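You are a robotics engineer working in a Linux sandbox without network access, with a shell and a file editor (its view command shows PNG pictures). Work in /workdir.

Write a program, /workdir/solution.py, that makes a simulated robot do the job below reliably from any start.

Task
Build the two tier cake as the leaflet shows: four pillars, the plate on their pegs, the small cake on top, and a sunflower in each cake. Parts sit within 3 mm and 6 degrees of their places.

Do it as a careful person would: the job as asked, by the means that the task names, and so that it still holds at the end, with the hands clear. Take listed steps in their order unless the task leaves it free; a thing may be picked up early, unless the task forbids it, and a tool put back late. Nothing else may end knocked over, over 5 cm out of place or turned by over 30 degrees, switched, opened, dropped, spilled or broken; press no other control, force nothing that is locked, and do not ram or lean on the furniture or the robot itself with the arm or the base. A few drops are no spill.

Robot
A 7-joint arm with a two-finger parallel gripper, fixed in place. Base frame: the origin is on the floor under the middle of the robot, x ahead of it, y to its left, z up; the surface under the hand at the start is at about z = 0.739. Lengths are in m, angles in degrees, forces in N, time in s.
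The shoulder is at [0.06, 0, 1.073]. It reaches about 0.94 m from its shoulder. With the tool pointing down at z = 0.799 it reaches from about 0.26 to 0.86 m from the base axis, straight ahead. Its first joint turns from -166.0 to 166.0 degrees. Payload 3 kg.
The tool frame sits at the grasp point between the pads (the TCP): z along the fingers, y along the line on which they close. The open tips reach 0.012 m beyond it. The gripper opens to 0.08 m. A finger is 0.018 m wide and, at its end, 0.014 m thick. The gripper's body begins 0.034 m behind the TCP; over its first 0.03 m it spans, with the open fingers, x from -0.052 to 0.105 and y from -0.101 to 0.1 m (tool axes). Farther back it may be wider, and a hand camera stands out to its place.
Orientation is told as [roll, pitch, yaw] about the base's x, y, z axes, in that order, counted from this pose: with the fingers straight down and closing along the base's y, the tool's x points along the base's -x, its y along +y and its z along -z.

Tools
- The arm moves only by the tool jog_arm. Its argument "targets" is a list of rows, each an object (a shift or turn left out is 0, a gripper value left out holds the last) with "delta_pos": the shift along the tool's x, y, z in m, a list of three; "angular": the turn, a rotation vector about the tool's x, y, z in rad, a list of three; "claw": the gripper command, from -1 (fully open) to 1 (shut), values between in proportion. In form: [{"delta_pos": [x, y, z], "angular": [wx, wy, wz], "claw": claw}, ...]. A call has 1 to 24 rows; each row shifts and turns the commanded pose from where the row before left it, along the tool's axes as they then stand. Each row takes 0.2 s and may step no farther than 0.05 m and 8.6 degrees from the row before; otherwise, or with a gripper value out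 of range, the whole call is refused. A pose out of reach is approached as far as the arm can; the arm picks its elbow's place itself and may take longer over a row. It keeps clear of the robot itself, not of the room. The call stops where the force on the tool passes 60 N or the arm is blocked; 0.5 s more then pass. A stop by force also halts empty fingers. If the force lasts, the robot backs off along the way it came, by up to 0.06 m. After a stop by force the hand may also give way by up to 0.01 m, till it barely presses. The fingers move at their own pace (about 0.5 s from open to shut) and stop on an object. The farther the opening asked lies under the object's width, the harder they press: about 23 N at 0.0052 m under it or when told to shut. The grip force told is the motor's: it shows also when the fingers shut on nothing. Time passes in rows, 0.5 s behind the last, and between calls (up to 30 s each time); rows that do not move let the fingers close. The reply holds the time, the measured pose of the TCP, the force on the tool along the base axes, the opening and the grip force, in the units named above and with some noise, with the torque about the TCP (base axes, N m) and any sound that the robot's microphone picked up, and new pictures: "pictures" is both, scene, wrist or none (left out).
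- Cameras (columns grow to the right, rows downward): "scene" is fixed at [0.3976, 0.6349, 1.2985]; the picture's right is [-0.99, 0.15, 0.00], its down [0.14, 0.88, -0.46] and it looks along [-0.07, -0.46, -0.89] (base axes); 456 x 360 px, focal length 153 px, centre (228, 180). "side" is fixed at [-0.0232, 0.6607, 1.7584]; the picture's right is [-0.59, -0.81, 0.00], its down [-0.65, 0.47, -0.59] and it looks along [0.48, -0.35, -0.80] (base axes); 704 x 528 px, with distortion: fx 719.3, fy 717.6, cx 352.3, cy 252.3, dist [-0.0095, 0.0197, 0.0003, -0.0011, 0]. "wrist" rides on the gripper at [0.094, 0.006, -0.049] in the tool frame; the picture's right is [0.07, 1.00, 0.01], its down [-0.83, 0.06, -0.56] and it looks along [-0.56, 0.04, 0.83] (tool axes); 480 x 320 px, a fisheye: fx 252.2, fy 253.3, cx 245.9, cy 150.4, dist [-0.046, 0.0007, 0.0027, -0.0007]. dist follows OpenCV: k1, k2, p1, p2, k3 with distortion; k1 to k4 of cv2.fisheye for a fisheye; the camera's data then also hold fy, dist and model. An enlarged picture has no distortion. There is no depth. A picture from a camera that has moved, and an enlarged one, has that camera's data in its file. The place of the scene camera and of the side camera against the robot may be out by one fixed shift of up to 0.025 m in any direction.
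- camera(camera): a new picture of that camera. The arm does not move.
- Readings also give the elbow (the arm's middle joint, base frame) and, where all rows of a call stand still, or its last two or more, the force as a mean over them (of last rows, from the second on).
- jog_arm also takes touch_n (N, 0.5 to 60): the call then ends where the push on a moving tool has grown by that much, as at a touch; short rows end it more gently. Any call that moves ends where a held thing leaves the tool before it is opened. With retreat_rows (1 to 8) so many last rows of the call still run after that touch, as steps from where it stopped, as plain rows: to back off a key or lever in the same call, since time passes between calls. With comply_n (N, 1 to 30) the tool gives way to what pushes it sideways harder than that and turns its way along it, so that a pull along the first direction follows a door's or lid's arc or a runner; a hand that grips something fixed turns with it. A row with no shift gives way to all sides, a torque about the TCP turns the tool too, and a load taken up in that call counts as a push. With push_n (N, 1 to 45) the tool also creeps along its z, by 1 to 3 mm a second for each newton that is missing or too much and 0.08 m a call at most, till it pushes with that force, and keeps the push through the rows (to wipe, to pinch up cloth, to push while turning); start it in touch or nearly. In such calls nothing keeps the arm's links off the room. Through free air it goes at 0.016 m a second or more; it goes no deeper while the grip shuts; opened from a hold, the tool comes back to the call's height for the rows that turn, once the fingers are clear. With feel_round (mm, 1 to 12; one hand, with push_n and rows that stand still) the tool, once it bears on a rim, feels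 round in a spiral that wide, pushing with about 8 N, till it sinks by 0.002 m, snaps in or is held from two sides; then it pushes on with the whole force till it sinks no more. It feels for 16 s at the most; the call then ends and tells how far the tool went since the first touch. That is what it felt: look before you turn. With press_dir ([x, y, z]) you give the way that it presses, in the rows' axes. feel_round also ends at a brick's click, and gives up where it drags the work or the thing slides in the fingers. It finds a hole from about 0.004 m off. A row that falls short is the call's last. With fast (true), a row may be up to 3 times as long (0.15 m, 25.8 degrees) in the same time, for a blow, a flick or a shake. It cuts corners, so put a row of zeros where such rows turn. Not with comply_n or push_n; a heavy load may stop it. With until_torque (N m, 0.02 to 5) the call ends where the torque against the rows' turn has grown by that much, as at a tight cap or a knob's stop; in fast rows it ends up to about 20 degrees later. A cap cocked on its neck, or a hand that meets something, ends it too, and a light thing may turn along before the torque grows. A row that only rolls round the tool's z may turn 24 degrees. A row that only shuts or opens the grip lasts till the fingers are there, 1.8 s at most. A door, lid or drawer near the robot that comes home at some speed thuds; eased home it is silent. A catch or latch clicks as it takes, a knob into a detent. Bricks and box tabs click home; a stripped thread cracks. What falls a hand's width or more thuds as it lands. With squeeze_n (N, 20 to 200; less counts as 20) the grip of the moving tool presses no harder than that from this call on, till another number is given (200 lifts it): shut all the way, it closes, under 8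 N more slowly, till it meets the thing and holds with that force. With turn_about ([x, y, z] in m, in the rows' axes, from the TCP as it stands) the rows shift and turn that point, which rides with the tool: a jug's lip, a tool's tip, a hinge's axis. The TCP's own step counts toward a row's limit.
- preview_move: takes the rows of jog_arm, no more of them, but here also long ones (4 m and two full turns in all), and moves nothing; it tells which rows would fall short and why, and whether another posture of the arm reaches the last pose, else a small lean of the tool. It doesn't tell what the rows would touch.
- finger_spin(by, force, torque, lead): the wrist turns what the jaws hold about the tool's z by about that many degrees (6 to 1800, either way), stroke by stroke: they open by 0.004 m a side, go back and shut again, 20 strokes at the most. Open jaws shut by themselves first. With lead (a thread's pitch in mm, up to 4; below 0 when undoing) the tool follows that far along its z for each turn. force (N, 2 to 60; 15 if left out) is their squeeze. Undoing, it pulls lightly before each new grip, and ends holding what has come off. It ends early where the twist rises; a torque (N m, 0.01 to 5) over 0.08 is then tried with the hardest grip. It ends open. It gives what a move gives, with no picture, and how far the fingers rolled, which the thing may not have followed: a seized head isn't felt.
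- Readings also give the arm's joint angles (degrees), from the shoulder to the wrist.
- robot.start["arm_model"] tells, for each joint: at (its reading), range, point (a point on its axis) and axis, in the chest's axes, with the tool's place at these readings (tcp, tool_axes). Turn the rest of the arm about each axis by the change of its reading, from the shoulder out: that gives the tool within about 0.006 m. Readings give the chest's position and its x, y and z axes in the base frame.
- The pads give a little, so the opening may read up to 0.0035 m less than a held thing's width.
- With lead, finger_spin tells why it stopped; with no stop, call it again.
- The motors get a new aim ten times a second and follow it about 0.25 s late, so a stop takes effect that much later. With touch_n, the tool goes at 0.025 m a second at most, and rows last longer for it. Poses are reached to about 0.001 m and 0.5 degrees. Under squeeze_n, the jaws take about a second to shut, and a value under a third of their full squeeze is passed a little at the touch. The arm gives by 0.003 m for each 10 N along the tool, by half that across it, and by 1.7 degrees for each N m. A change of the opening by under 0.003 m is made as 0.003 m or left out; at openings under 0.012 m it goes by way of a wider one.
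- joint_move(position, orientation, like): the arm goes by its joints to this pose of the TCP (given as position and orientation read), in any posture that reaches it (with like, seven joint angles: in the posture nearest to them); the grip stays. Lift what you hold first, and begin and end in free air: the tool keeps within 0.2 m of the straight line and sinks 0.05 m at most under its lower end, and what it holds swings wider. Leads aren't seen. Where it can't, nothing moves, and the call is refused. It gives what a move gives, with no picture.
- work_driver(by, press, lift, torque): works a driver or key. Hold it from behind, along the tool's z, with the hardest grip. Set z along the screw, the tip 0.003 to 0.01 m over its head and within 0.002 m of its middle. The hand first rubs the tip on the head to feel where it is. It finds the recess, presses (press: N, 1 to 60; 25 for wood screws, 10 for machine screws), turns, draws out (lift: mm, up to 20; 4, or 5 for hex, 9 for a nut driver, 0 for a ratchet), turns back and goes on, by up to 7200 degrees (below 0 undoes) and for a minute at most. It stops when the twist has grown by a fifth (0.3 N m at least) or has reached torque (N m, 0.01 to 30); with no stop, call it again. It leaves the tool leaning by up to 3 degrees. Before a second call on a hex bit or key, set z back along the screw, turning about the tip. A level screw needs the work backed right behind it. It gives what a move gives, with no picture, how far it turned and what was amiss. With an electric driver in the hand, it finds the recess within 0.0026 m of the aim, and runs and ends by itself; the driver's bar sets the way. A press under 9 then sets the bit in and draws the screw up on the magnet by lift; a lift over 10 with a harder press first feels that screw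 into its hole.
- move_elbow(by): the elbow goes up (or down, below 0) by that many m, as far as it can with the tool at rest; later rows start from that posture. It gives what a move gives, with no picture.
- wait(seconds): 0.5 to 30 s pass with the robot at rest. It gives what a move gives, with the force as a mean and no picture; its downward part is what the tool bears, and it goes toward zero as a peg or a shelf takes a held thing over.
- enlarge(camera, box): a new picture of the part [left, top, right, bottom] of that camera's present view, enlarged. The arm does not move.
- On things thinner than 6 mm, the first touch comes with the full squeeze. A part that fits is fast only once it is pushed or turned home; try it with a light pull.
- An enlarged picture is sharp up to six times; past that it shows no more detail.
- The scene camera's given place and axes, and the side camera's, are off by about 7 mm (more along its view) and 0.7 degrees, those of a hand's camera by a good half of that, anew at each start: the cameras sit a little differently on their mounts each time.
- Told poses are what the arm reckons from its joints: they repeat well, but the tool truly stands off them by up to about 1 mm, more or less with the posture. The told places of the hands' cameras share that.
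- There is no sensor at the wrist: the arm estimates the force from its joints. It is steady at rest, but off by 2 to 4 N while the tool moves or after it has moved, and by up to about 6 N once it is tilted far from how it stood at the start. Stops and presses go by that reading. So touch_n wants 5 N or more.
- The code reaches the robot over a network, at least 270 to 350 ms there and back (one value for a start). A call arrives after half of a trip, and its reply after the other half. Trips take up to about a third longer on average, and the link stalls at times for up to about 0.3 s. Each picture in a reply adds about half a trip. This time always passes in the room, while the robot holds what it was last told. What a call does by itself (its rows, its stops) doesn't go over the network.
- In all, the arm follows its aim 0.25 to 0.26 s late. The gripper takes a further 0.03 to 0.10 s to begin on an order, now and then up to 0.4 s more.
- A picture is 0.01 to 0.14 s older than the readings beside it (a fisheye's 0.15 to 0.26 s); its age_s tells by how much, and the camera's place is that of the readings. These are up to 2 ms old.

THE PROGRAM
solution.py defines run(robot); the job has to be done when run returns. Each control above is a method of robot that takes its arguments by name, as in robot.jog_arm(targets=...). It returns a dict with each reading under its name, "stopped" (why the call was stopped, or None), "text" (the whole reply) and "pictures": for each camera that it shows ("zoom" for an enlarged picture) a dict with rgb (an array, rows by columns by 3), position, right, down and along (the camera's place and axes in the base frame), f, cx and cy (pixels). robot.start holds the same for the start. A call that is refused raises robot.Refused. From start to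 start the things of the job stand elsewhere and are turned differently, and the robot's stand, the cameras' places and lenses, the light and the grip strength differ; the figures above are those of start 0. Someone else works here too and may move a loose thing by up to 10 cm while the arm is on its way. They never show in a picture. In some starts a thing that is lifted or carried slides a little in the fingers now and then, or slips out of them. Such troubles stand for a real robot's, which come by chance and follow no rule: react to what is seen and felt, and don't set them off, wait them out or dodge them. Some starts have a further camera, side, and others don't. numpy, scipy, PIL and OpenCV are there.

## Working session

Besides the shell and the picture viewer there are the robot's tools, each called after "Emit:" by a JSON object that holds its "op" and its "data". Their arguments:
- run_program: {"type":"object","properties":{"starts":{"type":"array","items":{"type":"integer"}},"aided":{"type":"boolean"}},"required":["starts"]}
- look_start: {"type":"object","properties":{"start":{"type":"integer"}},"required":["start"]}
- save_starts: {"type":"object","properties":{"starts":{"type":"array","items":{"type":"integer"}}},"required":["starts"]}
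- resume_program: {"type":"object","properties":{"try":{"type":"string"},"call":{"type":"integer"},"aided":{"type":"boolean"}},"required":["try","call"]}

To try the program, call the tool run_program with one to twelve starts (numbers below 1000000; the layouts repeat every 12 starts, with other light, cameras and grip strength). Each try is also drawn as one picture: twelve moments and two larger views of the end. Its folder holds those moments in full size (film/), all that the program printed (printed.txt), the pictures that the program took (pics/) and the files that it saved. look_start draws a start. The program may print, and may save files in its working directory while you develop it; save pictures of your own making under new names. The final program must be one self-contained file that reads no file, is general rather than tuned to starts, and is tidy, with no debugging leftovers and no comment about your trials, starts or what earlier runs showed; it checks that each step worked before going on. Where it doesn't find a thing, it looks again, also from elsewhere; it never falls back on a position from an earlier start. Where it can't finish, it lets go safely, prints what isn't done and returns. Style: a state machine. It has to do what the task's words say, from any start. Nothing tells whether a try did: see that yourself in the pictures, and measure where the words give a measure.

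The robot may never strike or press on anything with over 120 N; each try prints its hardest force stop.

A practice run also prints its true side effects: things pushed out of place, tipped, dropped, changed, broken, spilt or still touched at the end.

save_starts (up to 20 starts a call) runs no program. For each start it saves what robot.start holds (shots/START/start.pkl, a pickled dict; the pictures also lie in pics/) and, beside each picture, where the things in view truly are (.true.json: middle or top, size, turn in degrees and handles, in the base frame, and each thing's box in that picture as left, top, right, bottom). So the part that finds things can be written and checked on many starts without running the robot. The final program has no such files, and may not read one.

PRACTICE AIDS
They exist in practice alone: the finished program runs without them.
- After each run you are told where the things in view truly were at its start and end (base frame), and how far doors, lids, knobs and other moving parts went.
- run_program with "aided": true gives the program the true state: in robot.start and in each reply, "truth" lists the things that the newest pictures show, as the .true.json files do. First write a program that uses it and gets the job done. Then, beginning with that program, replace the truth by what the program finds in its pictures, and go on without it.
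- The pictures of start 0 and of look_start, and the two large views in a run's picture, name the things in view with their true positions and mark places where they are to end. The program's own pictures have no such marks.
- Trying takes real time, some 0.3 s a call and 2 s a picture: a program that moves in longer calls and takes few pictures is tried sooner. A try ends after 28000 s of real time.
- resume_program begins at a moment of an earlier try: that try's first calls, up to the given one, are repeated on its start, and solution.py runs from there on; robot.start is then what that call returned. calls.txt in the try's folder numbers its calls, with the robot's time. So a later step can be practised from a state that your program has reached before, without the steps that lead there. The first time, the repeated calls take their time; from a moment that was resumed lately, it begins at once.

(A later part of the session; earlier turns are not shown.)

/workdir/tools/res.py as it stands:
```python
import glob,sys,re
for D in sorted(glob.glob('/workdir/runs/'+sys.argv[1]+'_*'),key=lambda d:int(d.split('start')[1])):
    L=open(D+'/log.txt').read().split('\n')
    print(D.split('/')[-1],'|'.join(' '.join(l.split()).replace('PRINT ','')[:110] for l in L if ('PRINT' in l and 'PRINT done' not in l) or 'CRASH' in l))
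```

Emit:
{"op": "run_program", "data": {"starts": [88,89,90,91,92,93,94,95,96,97,98,99], "aided": true}}

```text
start 88: the program ran to its end; ended at 897 s after 509 calls; force stops 0; side effects: none; picture: runs/050_start88/film.png
truly, at the start (base frame, m): large lemon ring cake middle [0.342, 0.462, 0.779], turned -9.0 degrees; white cake pillar middle [0.063, 0.554, 0.786], turned -100.0 degrees; white cake pillar middle [0.102, 0.587, 0.786], turned -93.0 degrees; white cake pillar middle [0.142, 0.62, 0.786], turned -42.0 degrees; white cake pillar middle [0.181, 0.653, 0.786], turned 56.0 degrees; sunflower pick middle [-0.078, 0.668, 0.757], turned 119.0 degrees; white separator plate middle [0.629, 0.292, 0.75], turned -54.0 degrees; red velvet top tier middle [0.505, 0.143, 0.788], turned -23.0 degrees; sunflower pick middle [0.095, 0.822, 0.757], turned 95.0 degrees; pillar block middle [0.122, 0.603, 0.751], turned -50.0 degrees; flower block middle [0.101, 0.717, 0.76], turned 130.0 degrees
truly, at the end (base frame, m): large lemon ring cake middle [0.342, 0.462, 0.779], turned -9.0 degrees; white cake pillar middle [0.392, 0.498, 0.842], turned -140.0 degrees; white cake pillar middle [0.307, 0.512, 0.842], turned -117.0 degrees; white cake pillar middle [0.378, 0.411, 0.842], turned -84.0 degrees; white cake pillar middle [0.293, 0.426, 0.842], turned 47.0 degrees; sunflower pick middle [0.342, 0.462, 0.818], turned 88.0 degrees; white separator plate middle [0.343, 0.461, 0.901], turned -9.0 degrees; red velvet top tier middle [0.344, 0.46, 0.917], turned 17.0 degrees; sunflower pick middle [0.342, 0.462, 0.937], turned -79.0 degrees

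start 89: the program ran to its end; ended at 2266 s after 1247 calls; force stops 0; side effects: tc upper broken; picture: runs/050_start89/film.png
truly, at the start (base frame, m): large lemon ring cake middle [0.56, 0.161, 0.785], turned -82.0 degrees; white cake pillar middle [0.422, 0.411, 0.792], turned -175.0 degrees; white cake pillar middle [0.47, 0.39, 0.792], turned 141.0 degrees; white cake pillar middle [0.518, 0.369, 0.792], turned -17.0 degrees; white cake pillar middle [0.566, 0.348, 0.792], turned 94.0 degrees; sunflower pick middle [0.484, 0.63, 0.763], turned -163.0 degrees; white separator plate middle [0.608, -0.203, 0.756], turned 174.0 degrees; red velvet top tier middle [0.374, -0.219, 0.795], turned -65.0 degrees; sunflower pick middle [0.686, 0.495, 0.763], turned 14.0 degrees; pillar block middle [0.494, 0.38, 0.757], turned -114.0 degrees
truly, at the end (base frame, m): large lemon ring cake middle [0.559, 0.161, 0.785], turned -82.0 degrees; white cake pillar middle [0.597, 0.211, 0.849], turned 165.0 degrees; white cake pillar middle [0.51, 0.199, 0.849], turned 103.0 degrees; white cake pillar middle [0.609, 0.124, 0.849], turned -48.0 degrees; white cake pillar middle [0.522, 0.111, 0.849], turned -48.0 degrees; sunflower pick middle [0.559, 0.161, 0.825], turned -29.0 degrees; white separator plate middle [0.56, 0.162, 0.91], turned -172.0 degrees; red velvet top tier middle [0.552, 0.151, 0.948], turned -91.0 degrees; sunflower pick middle [0.686, 0.495, 0.763], turned 14.0 degrees

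start 90: the program ran to its end; ended at 793 s after 463 calls; force stops 0; side effects: none; picture: runs/050_start90/film.png
truly, at the start (base frame, m): large lemon ring cake middle [0.436, 0.236, 0.782], turned -172.0 degrees; white cake pillar middle [0.415, 0.485, 0.789], turned -175.0 degrees; white cake pillar middle [0.467, 0.491, 0.789], turned 3.0 degrees; white cake pillar middle [0.519, 0.497, 0.789], turned 46.0 degrees; white cake pillar middle [0.571, 0.502, 0.789], turned 15.0 degrees; sunflower pick middle [0.4, 0.672, 0.76], turned 160.0 degrees; white separator plate middle [0.549, -0.029, 0.753], turned 33.0 degrees; red velvet top tier middle [0.396, -0.114, 0.792], turned 161.0 degrees; sunflower pick middle [0.594, 0.671, 0.754], turned -124.0 degrees; round riser middle [0.382, -0.126, 0.749], turned -103.0 degrees
truly, at the end (base frame, m): large lemon ring cake middle [0.436, 0.236, 0.782], turned -172.0 degrees; white cake pillar middle [0.474, 0.286, 0.846], turned 165.0 degrees; white cake pillar middle [0.386, 0.274, 0.846], turned -8.0 degrees; white cake pillar middle [0.486, 0.198, 0.846], turned 22.0 degrees; white cake pillar middle [0.398, 0.185, 0.846], turned -9.0 degrees; sunflower pick middle [0.437, 0.236, 0.822], turned 140.0 degrees; white separator plate middle [0.436, 0.236, 0.907], turned -82.0 degrees; red velvet top tier middle [0.436, 0.234, 0.923], turned -152.0 degrees; sunflower pick middle [0.437, 0.236, 0.944], turned 86.0 degrees

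start 91: the program ran to its end; ended at 790 s after 447 calls; force stops 0; side effects: none; picture: runs/050_start91/film.png
truly, at the start (base frame, m): large lemon ring cake middle [0.566, -0.349, 0.788], turned -128.0 degrees; white cake pillar middle [0.647, -0.092, 0.795], turned -64.0 degrees; white cake pillar middle [0.686, -0.131, 0.795], turned 144.0 degrees; white cake pillar middle [0.725, -0.169, 0.795], turned 120.0 degrees; white cake pillar middle [0.764, -0.208, 0.795], turned 52.0 degrees; sunflower pick middle [0.812, 0.024, 0.765], turned 153.0 degrees; white separator plate middle [0.37, -0.57, 0.758], turned -139.0 degrees; red velvet top tier middle [0.23, -0.453, 0.796], turned -80.0 degrees; sunflower pick middle [0.942, -0.121, 0.765], turned 17.0 degrees; round riser middle [0.208, -0.456, 0.752], turned -100.0 degrees
truly, at the end (base frame, m): large lemon ring cake middle [0.566, -0.349, 0.788], turned -128.0 degrees; white cake pillar middle [0.631, -0.342, 0.855], turned -87.0 degrees; white cake pillar middle [0.558, -0.284, 0.855], turned 121.0 degrees; white cake pillar middle [0.574, -0.415, 0.855], turned 97.0 degrees; white cake pillar middle [0.5, -0.357, 0.855], turned 36.0 degrees; sunflower pick middle [0.566, -0.35, 0.83], turned 107.0 degrees; white separator plate middle [0.565, -0.35, 0.919], turned -128.0 degrees; red velvet top tier middle [0.566, -0.348, 0.936], turned -44.0 degrees; sunflower pick middle [0.565, -0.349, 0.958], turned -156.0 degrees

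start 92: the program ran to its end; ended at 899 s after 528 calls; force stops 0; side effects: none; picture: runs/050_start92/film.png
truly, at the start (base frame, m): large lemon ring cake middle [0.514, 0.272, 0.792], turned -135.0 degrees; white cake pillar middle [0.294, 0.403, 0.799], turned -131.0 degrees; white cake pillar middle [0.333, 0.436, 0.799], turned 141.0 degrees; white cake pillar middle [0.373, 0.469, 0.799], turned 125.0 degrees; white cake pillar middle [0.412, 0.502, 0.799], turned 166.0 degrees; sunflower pick middle [0.171, 0.545, 0.775], turned 42.0 degrees; white separator plate middle [0.792, 0.125, 0.764], turned -57.0 degrees; red velvet top tier middle [0.598, 0.046, 0.802], turned 180.0 degrees; sunflower pick middle [0.494, 0.665, 0.771], turned -103.0 degrees; pillar block middle [0.353, 0.453, 0.764], turned -50.0 degrees
truly, at the end (base frame, m): large lemon ring cake middle [0.514, 0.272, 0.792], turned -135.0 degrees; white cake pillar middle [0.576, 0.272, 0.855], turned -162.0 degrees; white cake pillar middle [0.514, 0.334, 0.855], turned 110.0 degrees; white cake pillar middle [0.514, 0.21, 0.855], turned 94.0 degrees; white cake pillar middle [0.453, 0.273, 0.855], turned 136.0 degrees; sunflower pick middle [0.515, 0.273, 0.832], turned -14.0 degrees; white separator plate middle [0.514, 0.272, 0.916], turned -45.0 degrees; red velvet top tier middle [0.514, 0.273, 0.931], turned -177.0 degrees; sunflower pick middle [0.514, 0.272, 0.952], turned 171.0 degrees

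start 93: the program ran to its end; ended at 806 s after 459 calls; force stops 0; side effects: none; picture: runs/050_start93/film.png
truly, at the start (base frame, m): large lemon ring cake middle [0.595, 0.14, 0.784], turned -98.0 degrees; white cake pillar middle [0.393, 0.366, 0.79], turned -67.0 degrees; white cake pillar middle [0.443, 0.359, 0.79], turned -132.0 degrees; white cake pillar middle [0.494, 0.351, 0.79], turned 30.0 degrees; white cake pillar middle [0.544, 0.344, 0.79], turned -17.0 degrees; sunflower pick middle [0.376, 0.477, 0.762], turned -104.0 degrees; white separator plate middle [0.636, -0.138, 0.755], turned -81.0 degrees; red velvet top tier middle [0.446, -0.283, 0.794], turned -56.0 degrees; sunflower pick middle [0.695, 0.58, 0.762], turned -8.0 degrees; pillar block middle [0.468, 0.355, 0.756], turned -98.0 degrees
truly, at the end (base frame, m): large lemon ring cake middle [0.595, 0.14, 0.784], turned -98.0 degrees; white cake pillar middle [0.643, 0.177, 0.846], turned -90.0 degrees; white cake pillar middle [0.557, 0.189, 0.846], turned -154.0 degrees; white cake pillar middle [0.631, 0.091, 0.846], turned -7.0 degrees; white cake pillar middle [0.546, 0.103, 0.846], turned -40.0 degrees; sunflower pick middle [0.595, 0.141, 0.823], turned -141.0 degrees; white separator plate middle [0.594, 0.14, 0.906], turned -8.0 degrees; red velvet top tier middle [0.594, 0.142, 0.922], turned 3.0 degrees; sunflower pick middle [0.594, 0.14, 0.941], turned 155.0 degrees

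start 94: the program ran to its end; ended at 824 s after 474 calls; force stops 0; side effects: none; picture: runs/050_start94/film.png
truly, at the start (base frame, m): large lemon ring cake middle [0.577, 0.217, 0.786], turned -110.0 degrees; white cake pillar middle [0.467, 0.437, 0.793], turned 42.0 degrees; white cake pillar middle [0.52, 0.439, 0.793], turned 103.0 degrees; white cake pillar middle [0.574, 0.441, 0.793], turned 85.0 degrees; white cake pillar middle [0.627, 0.443, 0.793], turned -151.0 degrees; sunflower pick middle [0.481, 0.674, 0.764], turned 177.0 degrees; white separator plate middle [0.608, -0.086, 0.757], turned 100.0 degrees; red velvet top tier middle [0.42, -0.135, 0.794], turned 103.0 degrees; sunflower pick middle [0.693, 0.633, 0.764], turned 162.0 degrees; pillar block middle [0.547, 0.44, 0.757], turned -88.0 degrees; flower block middle [0.52, 0.571, 0.757], turned -59.0 degrees
truly, at the end (base frame, m): large lemon ring cake middle [0.578, 0.217, 0.786], turned -110.0 degrees; white cake pillar middle [0.636, 0.244, 0.851], turned 10.0 degrees; white cake pillar middle [0.551, 0.275, 0.851], turned 81.0 degrees; white cake pillar middle [0.605, 0.159, 0.851], turned 51.0 degrees; white cake pillar middle [0.52, 0.191, 0.851], turned -171.0 degrees; sunflower pick middle [0.578, 0.217, 0.827], turned 174.0 degrees; white separator plate middle [0.579, 0.217, 0.914], turned 160.0 degrees; red velvet top tier middle [0.578, 0.218, 0.93], turned 153.0 degrees; sunflower pick middle [0.579, 0.217, 0.951], turned -40.0 degrees

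start 95: the program ran to its end; ended at 1093 s after 645 calls; force stops 0; side effects: none; picture: runs/050_start95/film.png
truly, at the start (base frame, m): large lemon ring cake middle [0.525, 0.382, 0.791], turned 50.0 degrees; white cake pillar middle [0.334, 0.538, 0.798], turned -14.0 degrees; white cake pillar middle [0.372, 0.577, 0.798], turned 149.0 degrees; white cake pillar middle [0.41, 0.616, 0.798], turned 171.0 degrees; white cake pillar middle [0.448, 0.655, 0.798], turned -81.0 degrees; sunflower pick middle [0.19, 0.596, 0.773], turned 93.0 degrees; white separator plate middle [0.808, 0.196, 0.761], turned -56.0 degrees; red velvet top tier middle [0.682, 0.059, 0.799], turned -51.0 degrees; sunflower pick middle [0.363, 0.776, 0.768], turned 156.0 degrees; flower block middle [0.226, 0.589, 0.761], turned -30.0 degrees; pillar block middle [0.391, 0.597, 0.761], turned -44.0 degrees
truly, at the end (base frame, m): large lemon ring cake middle [0.525, 0.382, 0.791], turned 50.0 degrees; white cake pillar middle [0.59, 0.388, 0.858], turned -40.0 degrees; white cake pillar middle [0.52, 0.447, 0.858], turned 129.0 degrees; white cake pillar middle [0.531, 0.317, 0.858], turned 146.0 degrees; white cake pillar middle [0.46, 0.376, 0.858], turned -103.0 degrees; sunflower pick middle [0.526, 0.382, 0.833], turned 55.0 degrees; white separator plate middle [0.525, 0.382, 0.921], turned -40.0 degrees; red velvet top tier middle [0.526, 0.381, 0.938], turned -17.0 degrees; sunflower pick middle [0.525, 0.382, 0.959], turned -29.0 degrees

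start 96: the program ran to its end; ended at 790 s after 458 calls; force stops 1, the hardest at 60 N; side effects: none; picture: runs/050_start96/film.png
truly, at the start (base frame, m): large lemon ring cake middle [0.454, 0.202, 0.789], turned -96.0 degrees; white cake pillar middle [0.306, 0.417, 0.796], turned 109.0 degrees; white cake pillar middle [0.358, 0.433, 0.796], turned -37.0 degrees; white cake pillar middle [0.41, 0.448, 0.796], turned -4.0 degrees; white cake pillar middle [0.462, 0.464, 0.796], turned 155.0 degrees; sunflower pick middle [0.585, 0.542, 0.766], turned 171.0 degrees; white separator plate middle [0.575, -0.087, 0.759], turned -82.0 degrees; red velvet top tier middle [0.386, -0.138, 0.797], turned 104.0 degrees; sunflower pick middle [0.571, 0.72, 0.766], turned -130.0 degrees; pillar block middle [0.384, 0.441, 0.759], turned -73.0 degrees
truly, at the end (base frame, m): large lemon ring cake middle [0.454, 0.202, 0.789], turned -96.0 degrees; white cake pillar middle [0.505, 0.242, 0.855], turned 72.0 degrees; white cake pillar middle [0.413, 0.253, 0.855], turned -58.0 degrees; white cake pillar middle [0.495, 0.151, 0.855], turned -23.0 degrees; white cake pillar middle [0.403, 0.161, 0.855], turned 129.0 degrees; sunflower pick middle [0.455, 0.202, 0.83], turned 128.0 degrees; white separator plate middle [0.454, 0.202, 0.919], turned -6.0 degrees; red velvet top tier middle [0.456, 0.201, 0.935], turned 135.0 degrees; sunflower pick middle [0.454, 0.202, 0.957], turned 28.0 degrees

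start 97: the program ran to its end; ended at 894 s after 890 calls; force stops 0; side effects: none; picture: runs/050_start97/film.png
truly, at the start (base frame, m): large lemon ring cake middle [0.258, 0.486, 0.792], turned -120.0 degrees; white cake pillar middle [0.016, 0.559, 0.799], turned 161.0 degrees; white cake pillar middle [0.043, 0.603, 0.799], turned -120.0 degrees; white cake pillar middle [0.071, 0.647, 0.799], turned 130.0 degrees; white cake pillar middle [0.098, 0.691, 0.799], turned 61.0 degrees; sunflower pick middle [-0.081, 0.785, 0.771], turned 35.0 degrees; white separator plate middle [0.593, 0.377, 0.764], turned -36.0 degrees; red velvet top tier middle [0.416, 0.163, 0.801], turned 147.0 degrees; sunflower pick middle [0.218, 0.854, 0.771], turned 47.0 degrees
truly, at the end (base frame, m): large lemon ring cake middle [0.258, 0.486, 0.792], turned -120.0 degrees; white cake pillar middle [0.016, 0.559, 0.799], turned 161.0 degrees; white cake pillar middle [0.043, 0.603, 0.799], turned -120.0 degrees; white cake pillar middle [0.071, 0.647, 0.799], turned 130.0 degrees; white cake pillar middle [0.098, 0.691, 0.799], turned 61.0 degrees; sunflower pick middle [-0.081, 0.785, 0.771], turned 35.0 degrees; white separator plate middle [0.593, 0.377, 0.764], turned -36.0 degrees; red velvet top tier middle [0.416, 0.163, 0.801], turned 147.0 degrees; sunflower pick middle [0.218, 0.854, 0.771], turned 47.0 degrees

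start 98: the program ran to its end; ended at 885 s after 532 calls; force stops 0; side effects: none; picture: runs/050_start98/film.png
truly, at the start (base frame, m): large lemon ring cake middle [0.326, 0.396, 0.785], turned -67.0 degrees; white cake pillar middle [0.163, 0.547, 0.792], turned 34.0 degrees; white cake pillar middle [0.21, 0.573, 0.792], turned -147.0 degrees; white cake pillar middle [0.256, 0.6, 0.792], turned -168.0 degrees; white cake pillar middle [0.303, 0.626, 0.792], turned 162.0 degrees; sunflower pick middle [-0.034, 0.696, 0.762], turned 100.0 degrees; white separator plate middle [0.664, 0.132, 0.755], turned -113.0 degrees; red velvet top tier middle [0.47, 0.007, 0.793], turned -146.0 degrees; sunflower pick middle [0.07, 0.779, 0.762], turned 13.0 degrees; flower block middle [0.095, 0.652, 0.755], turned -52.0 degrees; pillar block middle [0.233, 0.587, 0.755], turned -60.0 degrees
truly, at the end (base frame, m): large lemon ring cake middle [0.326, 0.396, 0.785], turned -67.0 degrees; white cake pillar middle [0.35, 0.456, 0.85], turned 13.0 degrees; white cake pillar middle [0.266, 0.42, 0.85], turned -169.0 degrees; white cake pillar middle [0.385, 0.373, 0.85], turned 170.0 degrees; white cake pillar middle [0.302, 0.336, 0.85], turned 141.0 degrees; sunflower pick middle [0.326, 0.397, 0.825], turned 62.0 degrees; white separator plate middle [0.326, 0.396, 0.913], turned -66.0 degrees; red velvet top tier middle [0.327, 0.395, 0.929], turned -104.0 degrees; sunflower pick middle [0.326, 0.396, 0.95], turned -1.0 degrees

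start 99: the program ran to its end; ended at 762 s after 448 calls; force stops 0; side effects: none; picture: runs/050_start99/film.png
truly, at the start (base frame, m): large lemon ring cake middle [0.509, 0.147, 0.794], turned -76.0 degrees; white cake pillar middle [0.459, 0.395, 0.801], turned 86.0 degrees; white cake pillar middle [0.512, 0.399, 0.801], turned 40.0 degrees; white cake pillar middle [0.564, 0.404, 0.801], turned -35.0 degrees; white cake pillar middle [0.617, 0.408, 0.801], turned -79.0 degrees; sunflower pick middle [0.422, 0.501, 0.772], turned 175.0 degrees; white separator plate middle [0.621, -0.211, 0.765], turned 88.0 degrees; red velvet top tier middle [0.422, -0.186, 0.804], turned 169.0 degrees; sunflower pick middle [0.691, 0.61, 0.772], turned -104.0 degrees
truly, at the end (base frame, m): large lemon ring cake middle [0.51, 0.147, 0.794], turned -76.0 degrees; white cake pillar middle [0.542, 0.202, 0.859], turned 72.0 degrees; white cake pillar middle [0.455, 0.18, 0.859], turned 26.0 degrees; white cake pillar middle [0.564, 0.115, 0.859], turned -65.0 degrees; white cake pillar middle [0.477, 0.092, 0.859], turned -94.0 degrees; sunflower pick middle [0.51, 0.147, 0.835], turned -122.0 degrees; white separator plate middle [0.51, 0.147, 0.921], turned 104.0 degrees; red velvet top tier middle [0.51, 0.146, 0.938], turned -139.0 degrees; sunflower pick middle [0.509, 0.147, 0.958], turned 48.0 degrees
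```

```bash
cd /workdir && python tools/res.py 050; grep -l 'leant on' runs/050*/log.txt
```

```text
050_start88 563.2 pick: the plate is no longer where it was|896.6 the cake is built
050_start89 180.8 pick: the fingers did not meet the sunflower|967.0 carry: the small cake is not in the hand as it was|1164.2 verify: the small cake does not sit in its place|1300.3 find: no small cake is in sight|1475.8 carry: the small cake is not in the hand as it was|1696.1 verify: the small cake does not sit in its place|1786.8 the top of the large cake does not show as it should|1830.1 pick: the hand met something on its way to the small cake|1904.0 the top of the large cake does not show as it should|1944.0 pick: the hand met something on its way to the small cake|2028.9 the top of the large cake does not show as it should|2131.6 verify: the small cake does not sit in its place|2219.8 the top of the large cake does not show as it should|2257.4 pick: the hand met something on its way to the small cake|2265.4 not done: small cake on the plate, sunflower in the small cake
050_start90 793.3 the cake is built
050_start91 789.4 the cake is built
050_start92 715.6 carry: the arm was stopped: stopped in row 13: the held thing left the tool; the commanded pose is now t|898.9 the cake is built
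050_start93 805.7 the cake is built
050_start94 824.2 the cake is built
050_start95 687.9 pick: the sunflower is no longer where it was|792.2 find: no sunflower is in sight|900.9 find: no sunflower is in sight|1092.5 the cake is built
050_start96 789.7 the cake is built
050_start97 144.8 pick: the arm does not reach far enough for the sunflower|227.9 pick: the arm does not reach far enough for the sunflower|319.9 pick: the arm does not reach far enough for the sunflower|395.0 pick: the arm does not reach far enough for the sunflower|498.1 find: no sunflower is in sight|599.5 pick: the arm does not reach far enough for the sunflower|682.1 pick: the arm does not reach far enough for the sunflower|774.0 pick: the arm does not reach far enough for the sunflower|884.8 find: no sunflower is in sight|893.7 not done: sunflower in the large cake, far pillar, left pillar, right pillar, near pillar, plate on the 
050_start98 712.4 carry: the arm was stopped: stopped in row 1: the held thing left the tool; the commanded pose is now th|885.1 the cake is built
050_start99 761.7 the cake is built
```

```bash
cd /workdir && awk '$1>128 && $1<145' runs/050_start97/log.txt | grep -v 'true [wlrfp]' | cut -c1-235 | head -24; echo; grep -n -B8 -A6 -E 'force on the tool (passed|went|was)|stops so' runs/050_start96/log.txt | cut -c1-230 | head -30; grep -E 'stopped' runs/050_start96/log.txt | cut -c1-260
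```

```text
 128.8  #94 wait 0 {'seconds': 0.5} [-0.0313, 0.4474, 1.0881] [0.2, 0.2, 101.7] F [-3.6, -0.2, 2.5] gap 0.08 0.0   j-2,58
 130.6  #96 jog_ 12  [-0.0164, 0.4458, 1.0866] [0.2, 0.2, 99.9] F [-3.5, 1.1, 2.0] gap 0.08 0.1  ["out of reach, approached as far as the arm can: row 2 (row 2: the arm would meet the robot's body; short by 0.025 m and 3.0 degrees)"] j
 132.4  #97 wait 0 {'seconds': 0.5} [-0.0164, 0.4458, 1.0866] [0.2, 0.2, 99.9] F [-3.5, 1.0, 2.0] gap 0.08 0.0   j-5,57
 132.4   fit9 inspect q 0.21 p [152.54 399.7  791.15] tilt [-12.1    1.38] hd 5.0 17.1:0.05/169 40.7:0.31/250 moved [ -6.46 -23.3   26.97]
 132.4   fit10 inspect q 0.10 p [147.27 401.5  803.17] tilt [-8.    2.53] hd 32.3 17.1:0.04/170 40.25:0.12/264 38.85:0.11/264 moved [-5.26  1.8  12.02]
 132.4   dented q 0.10 p [147.27 401.5  803.17] tilt [-8.    2.53] hd 32.3 17.1:0.04/170 40.25:0.12/264 38.85:0.11/264
 132.4   fit29 inspect q 0.44 p [ 78.98 385.96 848.99] tilt [-28.72  44.84] hd -0.0 17.1:0.13/175 40.7:0.65/250 moved [-80.02 -53.44  81.48]
 132.4   fit30 inspect q 0.27 p [ 83.44 392.28 836.46] tilt [-25.16  43.01] hd 15.8 17.1:0.14/173 40.25:0.30/225 38.85:0.32/229 moved [  4.47   6.31 -12.52]
 132.4   dented q 0.37 p [ 80.59 388.06 842.96] tilt [-28.08  43.7 ] hd 12.8 17.1:0.08/178 40.25:0.51/135 38.85:0.58/122
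 132.4   fit49 inspect q 0.37 p [160.15 432.15 841.21] tilt [7.62 6.8 ] hd 0.1 27.2:0.01/184 40.7:0.63/250 moved [ 1.15  9.15 45.04]
 132.4   fit50 inspect q 0.13 p [160.21 433.09 842.14] tilt [5.45 5.38] hd 3.2 27.2:0.02/184 40.25:0.16/264 38.85:0.19/264 moved [0.06 0.95 0.93]
 132.4   fit51 inspect q 0.41 p [115.08 390.17 841.39] tilt [-49.59  66.01] hd -2.0 27.2:0.03/184 40.7:0.68/250 moved [-43.92 -36.74  44.42]
 132.4   fit52 inspect q 0.08 p [111.14 395.84 841.07] tilt [-48.22  66.78] hd 17.6 27.2:0.03/184 40.25:0.09/144 38.85:0.11/138 moved [-3.94  5.68 -0.32]
 139.4  #99 jog_ 10  [-0.0091, 0.4934, 1.081] [0.1, 0.3, 98.0] F [-3.1, -0.9, 0.2] gap 0.08 0.0  ["out of reach, approached as far as the arm can: row 3 (row 3: the arm would meet the robot's body; short by 0.027 m and 1.0 degrees)"] j
 141.1  #100 wait 0 {'seconds': 0.5} [-0.0093, 0.4932, 1.0809] [0.1, 0.2, 98.1] F [-3.1, -0.8, 0.2] gap 0.08 0.0   j-7,63
 143.1  #102 jog_ 9  [-0.0325, 0.5244, 1.0769] [0.3, -0.2, 100.1] F [0.3, 0.2, 2.3] gap 0.08 0.0  ["out of reach, approached as far as the arm can: row 3 (row 3: the arm would meet the robot's body; short by 0.038 m and 2.0 degrees)"] 
 144.8  #103 wait 0 {'seconds': 0.5} [-0.0325, 0.5242, 1.0769] [0.3, -0.2, 100.1] F [0.4, 0.5, 2.3] gap 0.08 0.1   j-7,67
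 144.8   fit53 inspect q 0.98 p [-85.99 789.92 745.91] tilt [0.25 0.09] hd 0.0 17.1:0.94/168 40.7:0.98/250 moved [-1.99  3.92 -0.26]
 144.8   fit54 inspect q 0.99 p [-86.13 790.12 745.44] tilt [-0.12  0.06] hd 2.0 17.1:0.95/168 40.25:0.98/264 38.85:0.98/264 moved [-0.14  0.2  -0.48]
 144.8 STATE pick sunflower in the large cake call 104
 144.8   preview would fall short: row 1, 2, 3, 4, 5, 6, 7, 8, 9, 10, 11, 12, 13 (row 1: the arm would meet the robot's body; short by 0.005 m and 2.0 degrees; another posture of the arm reaches the last pose)
 144.8   preview would fall short: row 1, 2, 3, 4, 5, 6, 7, 8, 9, 10, 11, 12, 13, 14, 15, 16, 17, 18, 19, 20, 21, 22, 23 (row 1: the arm would meet the robot's body; short by 0.006 m and 2.0 degrees; another posture o
 144.8   preview would fall short: row 1, 2, 3, 4, 5, 6, 7, 8, 9, 10, 11, 12, 13 (row 1: the arm would meet the robot's body; short by 0.015 m and 6.0 degrees; another posture of the arm reaches the last pose)
 144.8   preview would fall short: row 1, 2, 3, 4, 5, 6, 7, 8, 9, 10, 11, 12, 13, 14, 15, 16, 17, 18, 19, 20, 21, 22, 23 (row 1: the arm would meet the robot's body; short by 0.006 m and 2.0 degrees; another posture o

378- 509.8  #299 jog_ 4  [0.4027, 0.1604, 0.9339] [0.0, 0.1, 23.5] F [0.1, -0.5, 0.0] gap 0.019 19.3   j23,2
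379- 509.8     true white cake pillar [0.404, 0.16, 0.889] yaw 129.0 tilt 0 [0.839, 0.94]
380- 511.5  #300 jog_ 4  [0.4022, 0.1611, 0.9333] [0.0, 0.1, 23.5] F [-1.1, 2.1, 0.4] gap 0.019 20.0   j23,2
381- 513.1  #301 jog_ 4  [0.4027, 0.1607, 0.934] [0.0, 0.1, 23.5] F [0.5, 0.8, 1.0] gap 0.019 19.3   j23,2
382- 518.7  #302 jog_ 24 {'touch_n': 7} [0.4027, 0.1607, 0.91] [0.0, 0.1, 23.5] F [-1.7, 0.5, 2.2] gap 0.019 20.3   j22,2
383- 518.7     true white cake pillar [0.404, 0.161, 0.866] yaw 129.0 tilt 0 [0.815, 0.916]
384- 522.3  #303 jog_ 14 {'touch_n': 7} [0.4027, 0.1606, 0.8982] [0.1, 0.0, 23.5] F [-2.9, -1.3, 10.3] gap 0.019 20.2   j22,2
385- 522.3     true white cake pillar [0.403, 0.161, 0.854] yaw 129.0 tilt 1 [0.803, 0.905]
386: 523.8  #304 wait 0 {'seconds': 0.5} [0.4032, 0.1611, 0.8979] [0.0, 0.1, 23.5] F [0.5, 0.7, 1.6] gap 0.019 19.3 the force on the tool passed its limit at 60 N (the readings  j22,2
387- 523.8   fit92 check_grip q 0.57 p [399.41 159.49 804.13] tilt [-0.78  2.01] hd -21.2 3:0.58/180 10.1:0.42/25 moved [-3.93 -1.57 -0.93]
388- 523.8   fit93 check_grip q 0.57 p [399.41 159.49 804.13] tilt [-0.78  2.01] hd -21.2 3:0.58/180 10.1:0.42/25 moved [-42.91 -18.5  -12.34]
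389- 523.8   fit94 check_grip q 0.49 p [403.24 161.18 805.03] tilt [ 0.16 -0.24] hd -21.2 3:0.49/171 10.1:0.40/25 moved [-0.09  0.13 -0.03]
390- 523.8   held [ 4.19  0.28 93.94] axis [-2.15 -0.04] tcp in part [ 0.6   0.29 90.79] err 0.32 fit92 sq 0.000 q 0.57 0/3
391- 523.8 STATE release near pillar call 305
392- 526.6  #306 jog_ 3 {'squeeze_n': 20} [0.4032, 0.1611, 0.8977] [0.0, 0.0, 23.5] F [0.3, 0.5, 0.7] gap 0.035 0.1   j22,2
 728.4  #425 jog_ 3 {'squeeze_n': 20} [0.5695, 0.7197, 0.798] [0.0, 29.5, -134.5] F [-0.4, -0.2, 0.7] gap 0.0304 2.6 stopped in row 3: the held thing left the tool; the commande  j49,15
```

```bash
cd /workdir && tools/lg 050_start89 'STATE pick small' 'PRINT verify' | grep -vE 'SPOTS|true (wh|la|sun|ro|le|pi|fl)' | awk '$1<975 || $1>1040' | cut -c1-175
```

```text
 933.8 STATE pick small cake on the plate call 511
 936.7 #513 3 {'squeeze_n': 20} [0.2735 -0.2888 1.0482] [-0.1 0.3 -53.5] F [-0.4 0.0 -1.0] gap 0.0589 0.1 |0.0589 0.1
 941.0 #515 9 [0.4014 -0.1717 0.8628] [-14.9 0.3 -30.4] F [-0.8 -0.4 -0.2] gap 0.0589 0.0 |0.0589 0.0
 942.4 fit180 pick q 0.87 p [ 373.17 -218.6 765.85] tilt [0.32 0.16] hd 14.5 72.7:0.94/113 57.3:0.73/80 moved [ 0.09 -0.59 -0. ]
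 948.7 #518 24 t9 [0.3918 -0.1868 0.7955] [-14.9 0.3 -30.4] F [-1.0 0.6 0.1] gap 0.0589 0.1
 950.4 #519 3 {'squeeze_n': 20} [0.3915 -0.1873 0.7958] [-15.0 0.3 -30.4] F [-0.8 -0.3 -1.2] gap 0.0483 5.0 |0.0475 2.0 |0.0471 1.4 |0.0471 1.0
 956.2 #523 3 {'squeeze_n': 20} [0.3917 -0.1873 0.7951] [-14.9 0.4 -30.4] F [-0.6 0.0 -0.7] gap 0.0433 10.1 |0.038 22.8
 957.6 true red velvet top tier [0.374 -0.217 0.795] yaw -66.0 tilt 1 [0.765 0.826] |0.0426 0.2 |0.0429 2.1 |0.0388 27.1
 963.0 #528 9 [0.3918 -0.1871 0.8091] [-14.6 -0.1 -30.7] F [-0.3 0.4 -2.2] gap 0.0384 25.1 LEFT r3
 963.0 true red velvet top tier [0.374 -0.216 0.809] yaw -63.0 tilt 2 [0.777 0.84]
 965.6 #529 8 [0.3921 -0.187 0.846] [-14.3 0.3 -30.3] F [-0.1 -0.2 -0.6] gap 0.0422 0.0
 965.6 true red velvet top tier [0.372 -0.221 0.795] yaw -57.0 tilt 0 [0.766 0.823]
 965.6 STATE carry small cake on the plate call 529 |0.0422 0.1
 967.0 PRINT carry: the small cake is not in the hand as it was
 967.0 STATE recover small cake on the plate call 531 |0.0422 0.0 |0.0422 0.0
 974.7 #534 3 {'squeeze_n': 20} [0.3921 -0.187 0.8459] [-14.4 0.3 -30.4] F [-0.1 -0.1 -0.5] gap 0.0593 0.1 |0.0593 0.0
1040.7 #579 7 [0.498 -0.3307 1.1179] [0.0 -0.1 -37.2] F [0.7 0.4 -0.5] gap 0.0593 0.1
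1042.4 #580 join 0 [0.4981 -0.3307 1.1179] [0.0 -0.1 -37.2] F [0.7 0.5 -0.5] gap 0.0593 0.0 |0.0593 0.1
1049.0 #583 15 [0.5751 0.1687 1.0479] [-0.1 0.0 18.1] F [-0.3 -1.2 -0.3] gap 0.0593 0.1 |0.0593 0.1
1050.3 fit205 find_large_cake q 0.96 p [558.59 162.02 832.41] tilt [0. 0.] hd -0.0 78.4:0.96/220 moved [21.59 6.02 -0. ]
1050.3 fit206 locate_cake q 0.94 p [558.68 162.02 832.42] tilt [0. 0.01] hd 52.9 78.4:0.96/220 4.25:0.85/136 3.9:0.87/33 moved [0.09 0. 0.01]
1050.3 STATE find small cake on the plate call 585
1066.8 #586 12 [0.4058 -0.0983 1.0477] [0.2 -0.2 -15.6] F [0.1 0.5 -0.2] gap 0.0593 0.0 |0.0593 0.1
1071.4 #589 9 [0.2711 -0.2913 1.0488] [0.0 0.2 -54.3] F [0.6 0.8 -0.9] gap 0.0593 0.2
1073.0 #590 join 0 [0.271 -0.2915 1.049] [0.1 0.2 -54.3] F [0.3 0.0 0.0] gap 0.0593 0.0 |0.0593 0.1
1074.3 fit207 inspect q 0.54 p [ 373.66 -219.45 761.86] tilt [ 0.15 -3.77] hd -0.8 72.7:0.46/300 57.3:0.65/189 moved [ 0.27 -0.72 -54.23]
1074.3 fit208 inspect q 0.56 p [ 374.1 -219.6 760.5] tilt [ 1.04 -5.35] hd 22.0 72.7:0.50/303 57.3:0.65/192 moved [ 0.44 -0.14 -1.36]
1074.3 dented q 0.88 p [ 371.54 -218.12 768.57] tilt [1.91 0.83] hd 22.1 72.7:0.98/287 57.3:0.69/190
1074.3 STATE pick small cake on the plate call 592
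1078.1 #594 3 {'squeeze_n': 20} [0.2711 -0.2913 1.0491] [0.0 0.2 -54.3] F [0.2 -0.2 0.0] gap 0.0593 0.0 |0.0593 0.1
1082.2 #596 9 [0.4053 -0.1773 0.8657] [-14.0 1.9 -37.7] F [-0.6 -1.0 0.7] gap 0.0593 0.0 |0.0593 0.0
1083.5 fit227 pick q 0.52 p [ 369.33 -220.35 768.55] tilt [1.56 0.83] hd 22.2 72.7:0.43/113 57.3:0.61/82 moved [-2.21 -2.24 -0.02]
1083.5 dented q 0.87 p [ 372.21 -217.7 768.56] tilt [1.64 0.97] hd 22.2 72.7:0.96/113 57.3:0.69/80
1090.6 #599 24 t9 [0.3959 -0.1901 0.7987] [-14.0 1.9 -37.8] F [-0.1 -0.1 1.2] gap 0.0593 0.0
1092.2 #600 4 [0.3951 -0.19 0.7983] [-14.0 1.8 -37.8] F [0.4 1.0 0.4] gap 0.0593 0.2
1094.0 #601 3 {'squeeze_n': 20} [0.3952 -0.1902 0.7983] [-14.2 1.9 -37.8] F [0.5 0.3 -0.1] gap 0.0429 19.7 LEFT r3
1095.4 #602 3 {'squeeze_n': 20} [0.3951 -0.19 0.7983] [-14.2 1.9 -37.8] F [0.1 1.2 -0.6] gap 0.0479 0.7 |0.0479 0.2
1098.5 #604 3 {'squeeze_n': 20} [0.3953 -0.1902 0.7983] [-14.1 1.9 -37.7] F [0.2 0.5 0.1] gap 0.0422 7.8 |0.0418 3.0
1099.9 true red velvet top tier [0.374 -0.219 0.801] yaw -56.0 tilt 8 [0.76 0.842]
1105.5 #609 3 {'squeeze_n': 20} [0.3953 -0.1902 0.7977] [-14.1 2.1 -37.7] F [0.3 0.4 1.1] gap 0.0388 12.0 |0.038 7.7 |0.038 5.3
1111.0 #612 9 [0.3956 -0.1898 0.8483] [-14.0 2.1 -37.7] F [-0.1 -0.1 -2.7] gap 0.0384 6.5
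1111.0 true red velvet top tier [0.375 -0.218 0.85] yaw -56.0 tilt 6 [0.812 0.889]
1111.0 STATE carry small cake on the plate call 612 |0.0384 6.4
1112.4 held [ -1.77 -30.23 26.04] axis [10.33 -8.86] tcp in part [31. 14.65 21.11] err 0.40 fit254 sq 0.224 q 0.66 32/36
1120.6 #616 24 [0.5972 0.1391 0.9886] [-9.5 10.3 20.8] F [-0.4 -0.7 -1.4] gap 0.0384 5.2
1120.6 true red velvet top tier [0.61 0.106 0.988] yaw 2.0 tilt 7 [0.948 1.029]
1121.8 #617 2 [0.5987 0.1451 0.991] [-9.3 10.3 21.3] F [-0.1 -0.9 -2.1] gap 0.0384 6.0
1121.8 true red velvet top tier [0.612 0.112 0.99] yaw 3.0 tilt 7 [0.95 1.031]
1123.7 #618 join 0 [0.5984 0.1454 0.9912] [-9.4 10.1 21.2] F [-0.5 0.1 -2.7] gap 0.0384 5.4 |0.0384 5.8
1125.1 fit258 locate_cake q 0.95 p [558.51 162.01 832.43] tilt [-0. 0.01] hd 52.9 78.4:0.95/136 4.25:0.92/102 3.9:0.75/23 moved [-0.17 -0.01 0.01]
1128.0 #621 7 [0.5484 0.1941 0.9934] [-8.8 10.3 21.7] F [1.2 -0.5 -1.3] gap 0.0384 5.4
1128.0 true red velvet top tier [0.562 0.161 0.993] yaw 3.0 tilt 7 [0.953 1.032] |0.0384 5.9
1129.4 held [ -1.29 -32.24 25.55] axis [11.21 -8.81] tcp in part [32.48 16.08 20.2 ] err 0.42 fit260 sq 0.211 q 0.65 1/12
1129.4 STATE insert small cake on the plate call 623
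1133.4 #624 5 [0.5469 0.1962 0.9604] [-9.1 11.5 23.4] F [0.5 0.3 -1.0] gap 0.0384 5.9
1133.4 true red velvet top tier [0.562 0.164 0.96] yaw 5.0 tilt 9 [0.918 1.002] |0.0384 5.5
1134.8 held [ -1.52 -32.05 26.21] axis [11.16 -9.46] tcp in part [32.41 16.54 20.51] err 0.42 fit271 sq 0.197 q 0.62 0/12
1139.0 #627 5 t9 [0.5461 0.1967 0.9559] [-9.9 11.3 23.8] F [1.0 0.0 -0.4] gap 0.0388 11.5 TOUCH r5
1139.0 true red velvet top tier [0.561 0.165 0.958] yaw 5.0 tilt 9 [0.915 1.001]
1140.8 #628 4 [0.5477 0.195 0.9519] [-10.1 11.1 23.8] F [4.5 -0.8 6.0] gap 0.0388 11.5
1140.8 true red velvet top tier [0.562 0.163 0.955] yaw 4.0 tilt 10 [0.91 1.0]
1143.0 #629 4 [0.5454 0.1965 0.9478] [-9.3 11.2 24.1] F [0.9 -0.2 -1.3] gap 0.0445 20.0
1143.0 true red velvet top tier [0.56 0.164 0.951] yaw 3.0 tilt 12 [0.903 0.999]
1144.7 #630 4 [0.5459 0.1958 0.951] [-9.8 11.4 24.1] F [0.4 1.0 -1.9] gap 0.0448 20.5
1144.7 true red velvet top tier [0.561 0.164 0.954] yaw 3.0 tilt 13 [0.905 1.003]
1146.3 #631 4 [0.546 0.1959 0.9505] [-9.8 11.4 24.1] F [-0.1 0.5 -2.2] gap 0.0448 20.4
1147.8 #632 3 t7 [0.5468 0.1958 0.9487] [-9.5 10.9 24.1] F [0.2 1.1 -1.8] gap 0.0448 20.5
1147.8 true red velvet top tier [0.562 0.163 0.952] yaw 3.0 tilt 12 [0.904 1.0] |0.0448 20.6
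1149.2 held [ 0.12 -35.93 22.38] axis [9.73 0.83] tcp in part [32.57 15.58 22.74] err 0.43 fit285 sq 0.061 q 0.68 2/12
1149.2 STATE release small cake on the plate call 634
1152.8 #635 3 {'squeeze_n': 20} [0.5467 0.1962 0.9485] [-9.2 10.9 24.2] F [-0.1 3.2 -0.9] gap 0.0585 0.0
1152.8 true red velvet top tier [0.565 0.158 0.952] yaw 4.0 tilt 12 [0.905 1.0] |0.0585 0.0
1156.8 #637 9 [0.5479 0.2093 1.016] [-9.3 10.9 24.2] F [-0.1 0.6 -1.9] gap 0.0585 0.1
1156.8 true red velvet top tier [0.566 0.171 1.02] yaw 4.0 tilt 12 [0.973 1.068]
1156.8 STATE verify small cake on the plate call 637
1158.6 #638 5 [0.5382 0.2181 1.0729] [0.1 0.2 24.0] F [0.4 0.0 -2.1] gap 0.0589 0.0
1158.6 true red velvet top tier [0.555 0.179 1.07] yaw 3.0 tilt 3 [1.038 1.102] |0.0589 0.1
1162.8 #641 6 [0.5741 0.1041 1.0728] [-0.2 -0.2 11.7] F [-0.5 0.5 -2.6] gap 0.0589 0.1
1162.8 true red velvet top tier [0.583 0.062 1.07] yaw -9.0 tilt 3 [1.038 1.103] |0.0589 0.0
1164.2 fit295 verify q 0.06 p [555.45 162.9 896.98] tilt [0.08 0.07] hd 82.9 72.7:0.05/263 57.3:0.07/171 moved [-3.23 0.87 0.08]
1164.2 dented q 0.06 p [555.45 162.9 896.98] tilt [0.08 0.07] hd 82.9 72.7:0.05/263 57.3:0.07/171
1164.2 fit314 locate_cake q 0.59 p [558.94 160.75 832.42] tilt [-0.01 0.01] hd 52.9 78.4:0.61/456 4.25:0.60/272 3.9:0.39/66 moved [ 0.26 -1.27 0. ]
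1164.2 PRINT verify: the small cake does not sit in its place
```

```bash
cd /workdir && cat tools/closes.py; python tools/closes.py '040_*' small | cut -c1-220; python tools/closes.py '050_*' small | cut -c1-260; ls dev/d*.py; head -c 1500 dev/d12.py
```

```text
import pickle,glob,sys,re
for D in sorted(glob.glob('/workdir/runs/'+sys.argv[1])):
    try: T=pickle.load(open(D+'/tape.pkl','rb'))
    except Exception: continue
    L=[(m.group(1),m.group(2),int(m.group(3))) for m in re.finditer(r'STATE (\w+) (.*) call (\d+)',open(D+'/log.txt').read())]
    for (s,n,a),(s2,_,b) in zip(L,L[1:]):
        if s=='pick' and n.startswith(sys.argv[2]):
            o=''; first=True
            for nm,k,r in T[a+1:b+2]:
                if nm=='jog_arm' and 'claw' in k['targets'][0]:
                    if first: first=False; continue
                    o+=' >%.1f:'%((1-k['targets'][0]['claw'])*40)
                if o and 'finger_gap' in r: o+=' %.1f/%.1f'%(r['finger_gap']*1e3,r['gripper_force'])
            print(D[-6:],o)
tart73  >47.5: 47.9/3.9 47.6/3.4 >44.1: 45.1/7.8 44.8/7.8 44.8/7.2 44.4/3.4 44.4/4.5 44.4/4.4
tart74  >49.7: 50.3/2.0 50.3/2.7 >45.6: 47.5/7.6 46.5/5.0 46.5/5.8 47.0/3.5 47.0/4.1
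tart78  >48.4: 48.4/5.9 47.9/3.2 47.9/3.4 >44.9: 45.1/6.9 45.1/7.2 45.1/6.8 45.1/6.6
tart80  >47.6: 47.5/1.4 47.5/2.5 >43.3: 44.0/5.1 44.0/5.0 >40.1: 41.3/7.6 41.3/7.8 41.0/5.5 41.0/5.2
tart81  >47.1: 46.6/3.5 46.4/3.0 >43.3: 43.7/6.1 43.5/5.1 >40.1: 41.5/10.9 41.3/8.7 41.1/8.1 41.1/8.5
tart83  >50.4: 51.5/5.5 51.2/3.6 >47.2: 48.8/9.0 48.8/7.4 47.2/0.0 47.2/0.1 47.2/0.0 47.2/0.0
tart83  >50.4: 50.5/5.2 50.5/3.9 >47.2: 48.2/8.2 48.2/8.8 48.2/7.8 48.2/8.2
tart84  >50.3: 47.6/18.6 50.7/2.0 51.0/2.5 >46.0: 47.6/11.2 47.6/7.2 47.6/7.2 47.6/7.7
tart85  >47.5: 47.9/2.9 47.9/2.7 >43.4: 44.5/9.4 44.1/6.8 44.1/6.5 44.1/7.2 44.1/7.5
tart86  >49.5: 50.5/5.8 50.5/2.6 >45.3: 47.0/8.2 47.0/7.7 47.0/8.2 47.0/8.0
tart87  >49.1: 50.2/4.9 49.6/3.8 49.6/3.8 >45.9: 47.1/10.3 46.8/10.2 46.8/9.6 46.8/8.9 46.8/9.0
tart88  >47.3: 48.7/8.1 48.2/6.4 48.2/6.2 48.2/5.9 48.2/5.6
tart89  >48.1: 48.3/5.0 47.5/2.0 47.1/1.4 47.1/1.0 >42.4: 43.3/10.1 38.0/22.8 42.6/0.2 42.9/2.1 38.8/27.1 38.4/25.1 42.2/0.0 42.2/0.1
tart89  >48.1: 42.9/19.7 >48.1: 47.9/0.7 47.9/0.2 >41.6: 42.2/7.8 41.8/3.0 42.2/2.9 41.8/2.7 41.8/2.5 >37.4: 38.8/12.0 38.0/7.7 38.0/5.3 38.4/6.5 38.4/6.4
tart89  >48.1: 47.9/0.3 47.9/0.6 >42.0: 42.9/10.9 42.2/1.2 42.6/1.8 42.6/1.6 >36.9: 38.8/16.6 38.4/14.5 38.0/12.7 38.0/12.4 38.0/11.4 37.6/11.5
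tart89  >48.1: 48.6/0.3 48.6/0.0 >41.4: 41.4/1.5 41.8/3.2 41.8/3.2 >37.8: 39.1/12.4 42.2/20.0 42.2/20.9 42.9/23.3 42.9/22.9
tart89  >59.0: 58.5/0.2
tart89  >59.0: 58.5/0.4
tart89  >48.1: 47.9/0.1 47.9/0.2 >41.6: 45.2/17.1 45.2/17.0 44.8/18.9 44.8/17.8
tart89  >59.0: 58.5/0.4
tart90  >48.4: 48.8/0.2 48.6/3.3 >44.9: 45.9/6.2 45.6/4.7 45.5/4.6 >41.7: 43.3/9.9 43.2/9.1 42.9/8.7 42.9/8.2
tart91  >50.7: 51.8/5.3 51.2/2.8 51.2/2.7 >46.6: 48.4/9.9 48.0/5.9 48.0/6.3 48.0/6.0 48.0/6.2
tart92  >47.6: 48.3/4.8 44.5/21.4 47.9/2.5 47.9/2.5 >43.3: 44.8/11.9 44.5/11.6 44.5/11.3 44.8/11.6 44.8/11.8
tart93  >47.1: 49.1/6.9 47.6/1.8 47.4/1.6 >41.9: 42.7/7.4 43.2/3.9 43.3/4.1 >38.7: 40.6/12.3 40.8/7.8 41.0/7.9 41.0/8.1
tart94  >49.2: 50.2/6.2 49.1/2.8 48.9/2.9 >45.3: 46.2/7.4 46.2/4.5 >42.1: 44.0/12.3 43.7/9.6 43.7/9.2 43.7/9.4
tart95  >50.4: 51.7/8.6 51.3/3.8 51.5/3.9 >47.2: 49.3/11.5 48.6/8.2 48.6/8.1 48.6/7.5 48.6/7.6
tart96  >50.3: 51.3/4.5 50.5/2.4 50.5/2.5 >46.0: 47.9/8.8 47.5/6.8 47.1/6.8 47.1/7.1 47.1/7.1 47.1/6.3
tart98  >49.7: 50.5/4.9 50.3/4.4 >46.5: 48.5/10.4 48.5/7.6 48.5/7.6 48.5/8.0
tart99  >49.1: 49.8/13.8 49.5/2.1 >44.4: 47.9/15.3 47.2/16.6 46.9/15.8 46.9/15.3 46.9/15.4 46.9/15.0
dev/d1.py
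dev/d10.py
dev/d11.py
dev/d12.py
dev/d13.py
dev/d14.py
dev/d15.py
dev/d16.py
dev/d2.py
dev/d3.py
dev/d4.py
dev/d5.py
dev/d6.py
dev/d7.py
dev/d8.py
dev/d9.py

def _cake(rec):
    for e in rec.tape[::-1]:
        for t in e[2].get('truth') or []:
            if t['name'].startswith('red'): return t
def _grip(t,roll=15,tips=18,off=0,aside=36.8):
    S=t['size'][0]/.1455; part=Pose((*t['centre'][:2],t['foot_top_z'][0]),yaw((t['yaw']+19+off)*DEG))
    K=replace(SMALL_CAKE,roll=roll*DEG,tips=tips*MM,aside=aside*MM)
    return min([g for g,_ in grips(K,part,S,0)][::2],key=strain),S
class _Exp:
    def __init__(s,rec): s.rec=rec; s.arm=Arm(rec)
    def claw(s,g,**k):
        return s.arm.note(s.rec.jog_arm(targets=[{"claw":float(1-g/.04)}]+[{"delta_pos":[0,0,0]}]*2,**k))
    def run(s):
        a=s.arm; g,S=_grip(_cake(s.rec)); w=51*MM*S
        a.set_gap(w+8.4*MM); a.follow(route(a.pose,Job.before(g),1.02,.045)); a.slide(g,.02,touch_n=9); s.rec.camera(camera='wrist')
        for rep in range(9):
            for name,k in (('sq20',dict(squeeze_n=20)),('free',dict(squeeze_n=200))):
                s.claw(w+8.4*MM,**k); a.rest(); a.rest(); s.claw(w-6*MM,**k); o=[]
                for i in range(8): o.append('%.1f/%.0f'%((a.gap-w)/MM+6,a.squeeze)); a.rest()
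                _say('EXP',name,*o)
        a.set_gap(w+8.4*MM); a.slide(Job.before(g),.04); s.rec.camera(camera='wrist')
_START=_Exp
```

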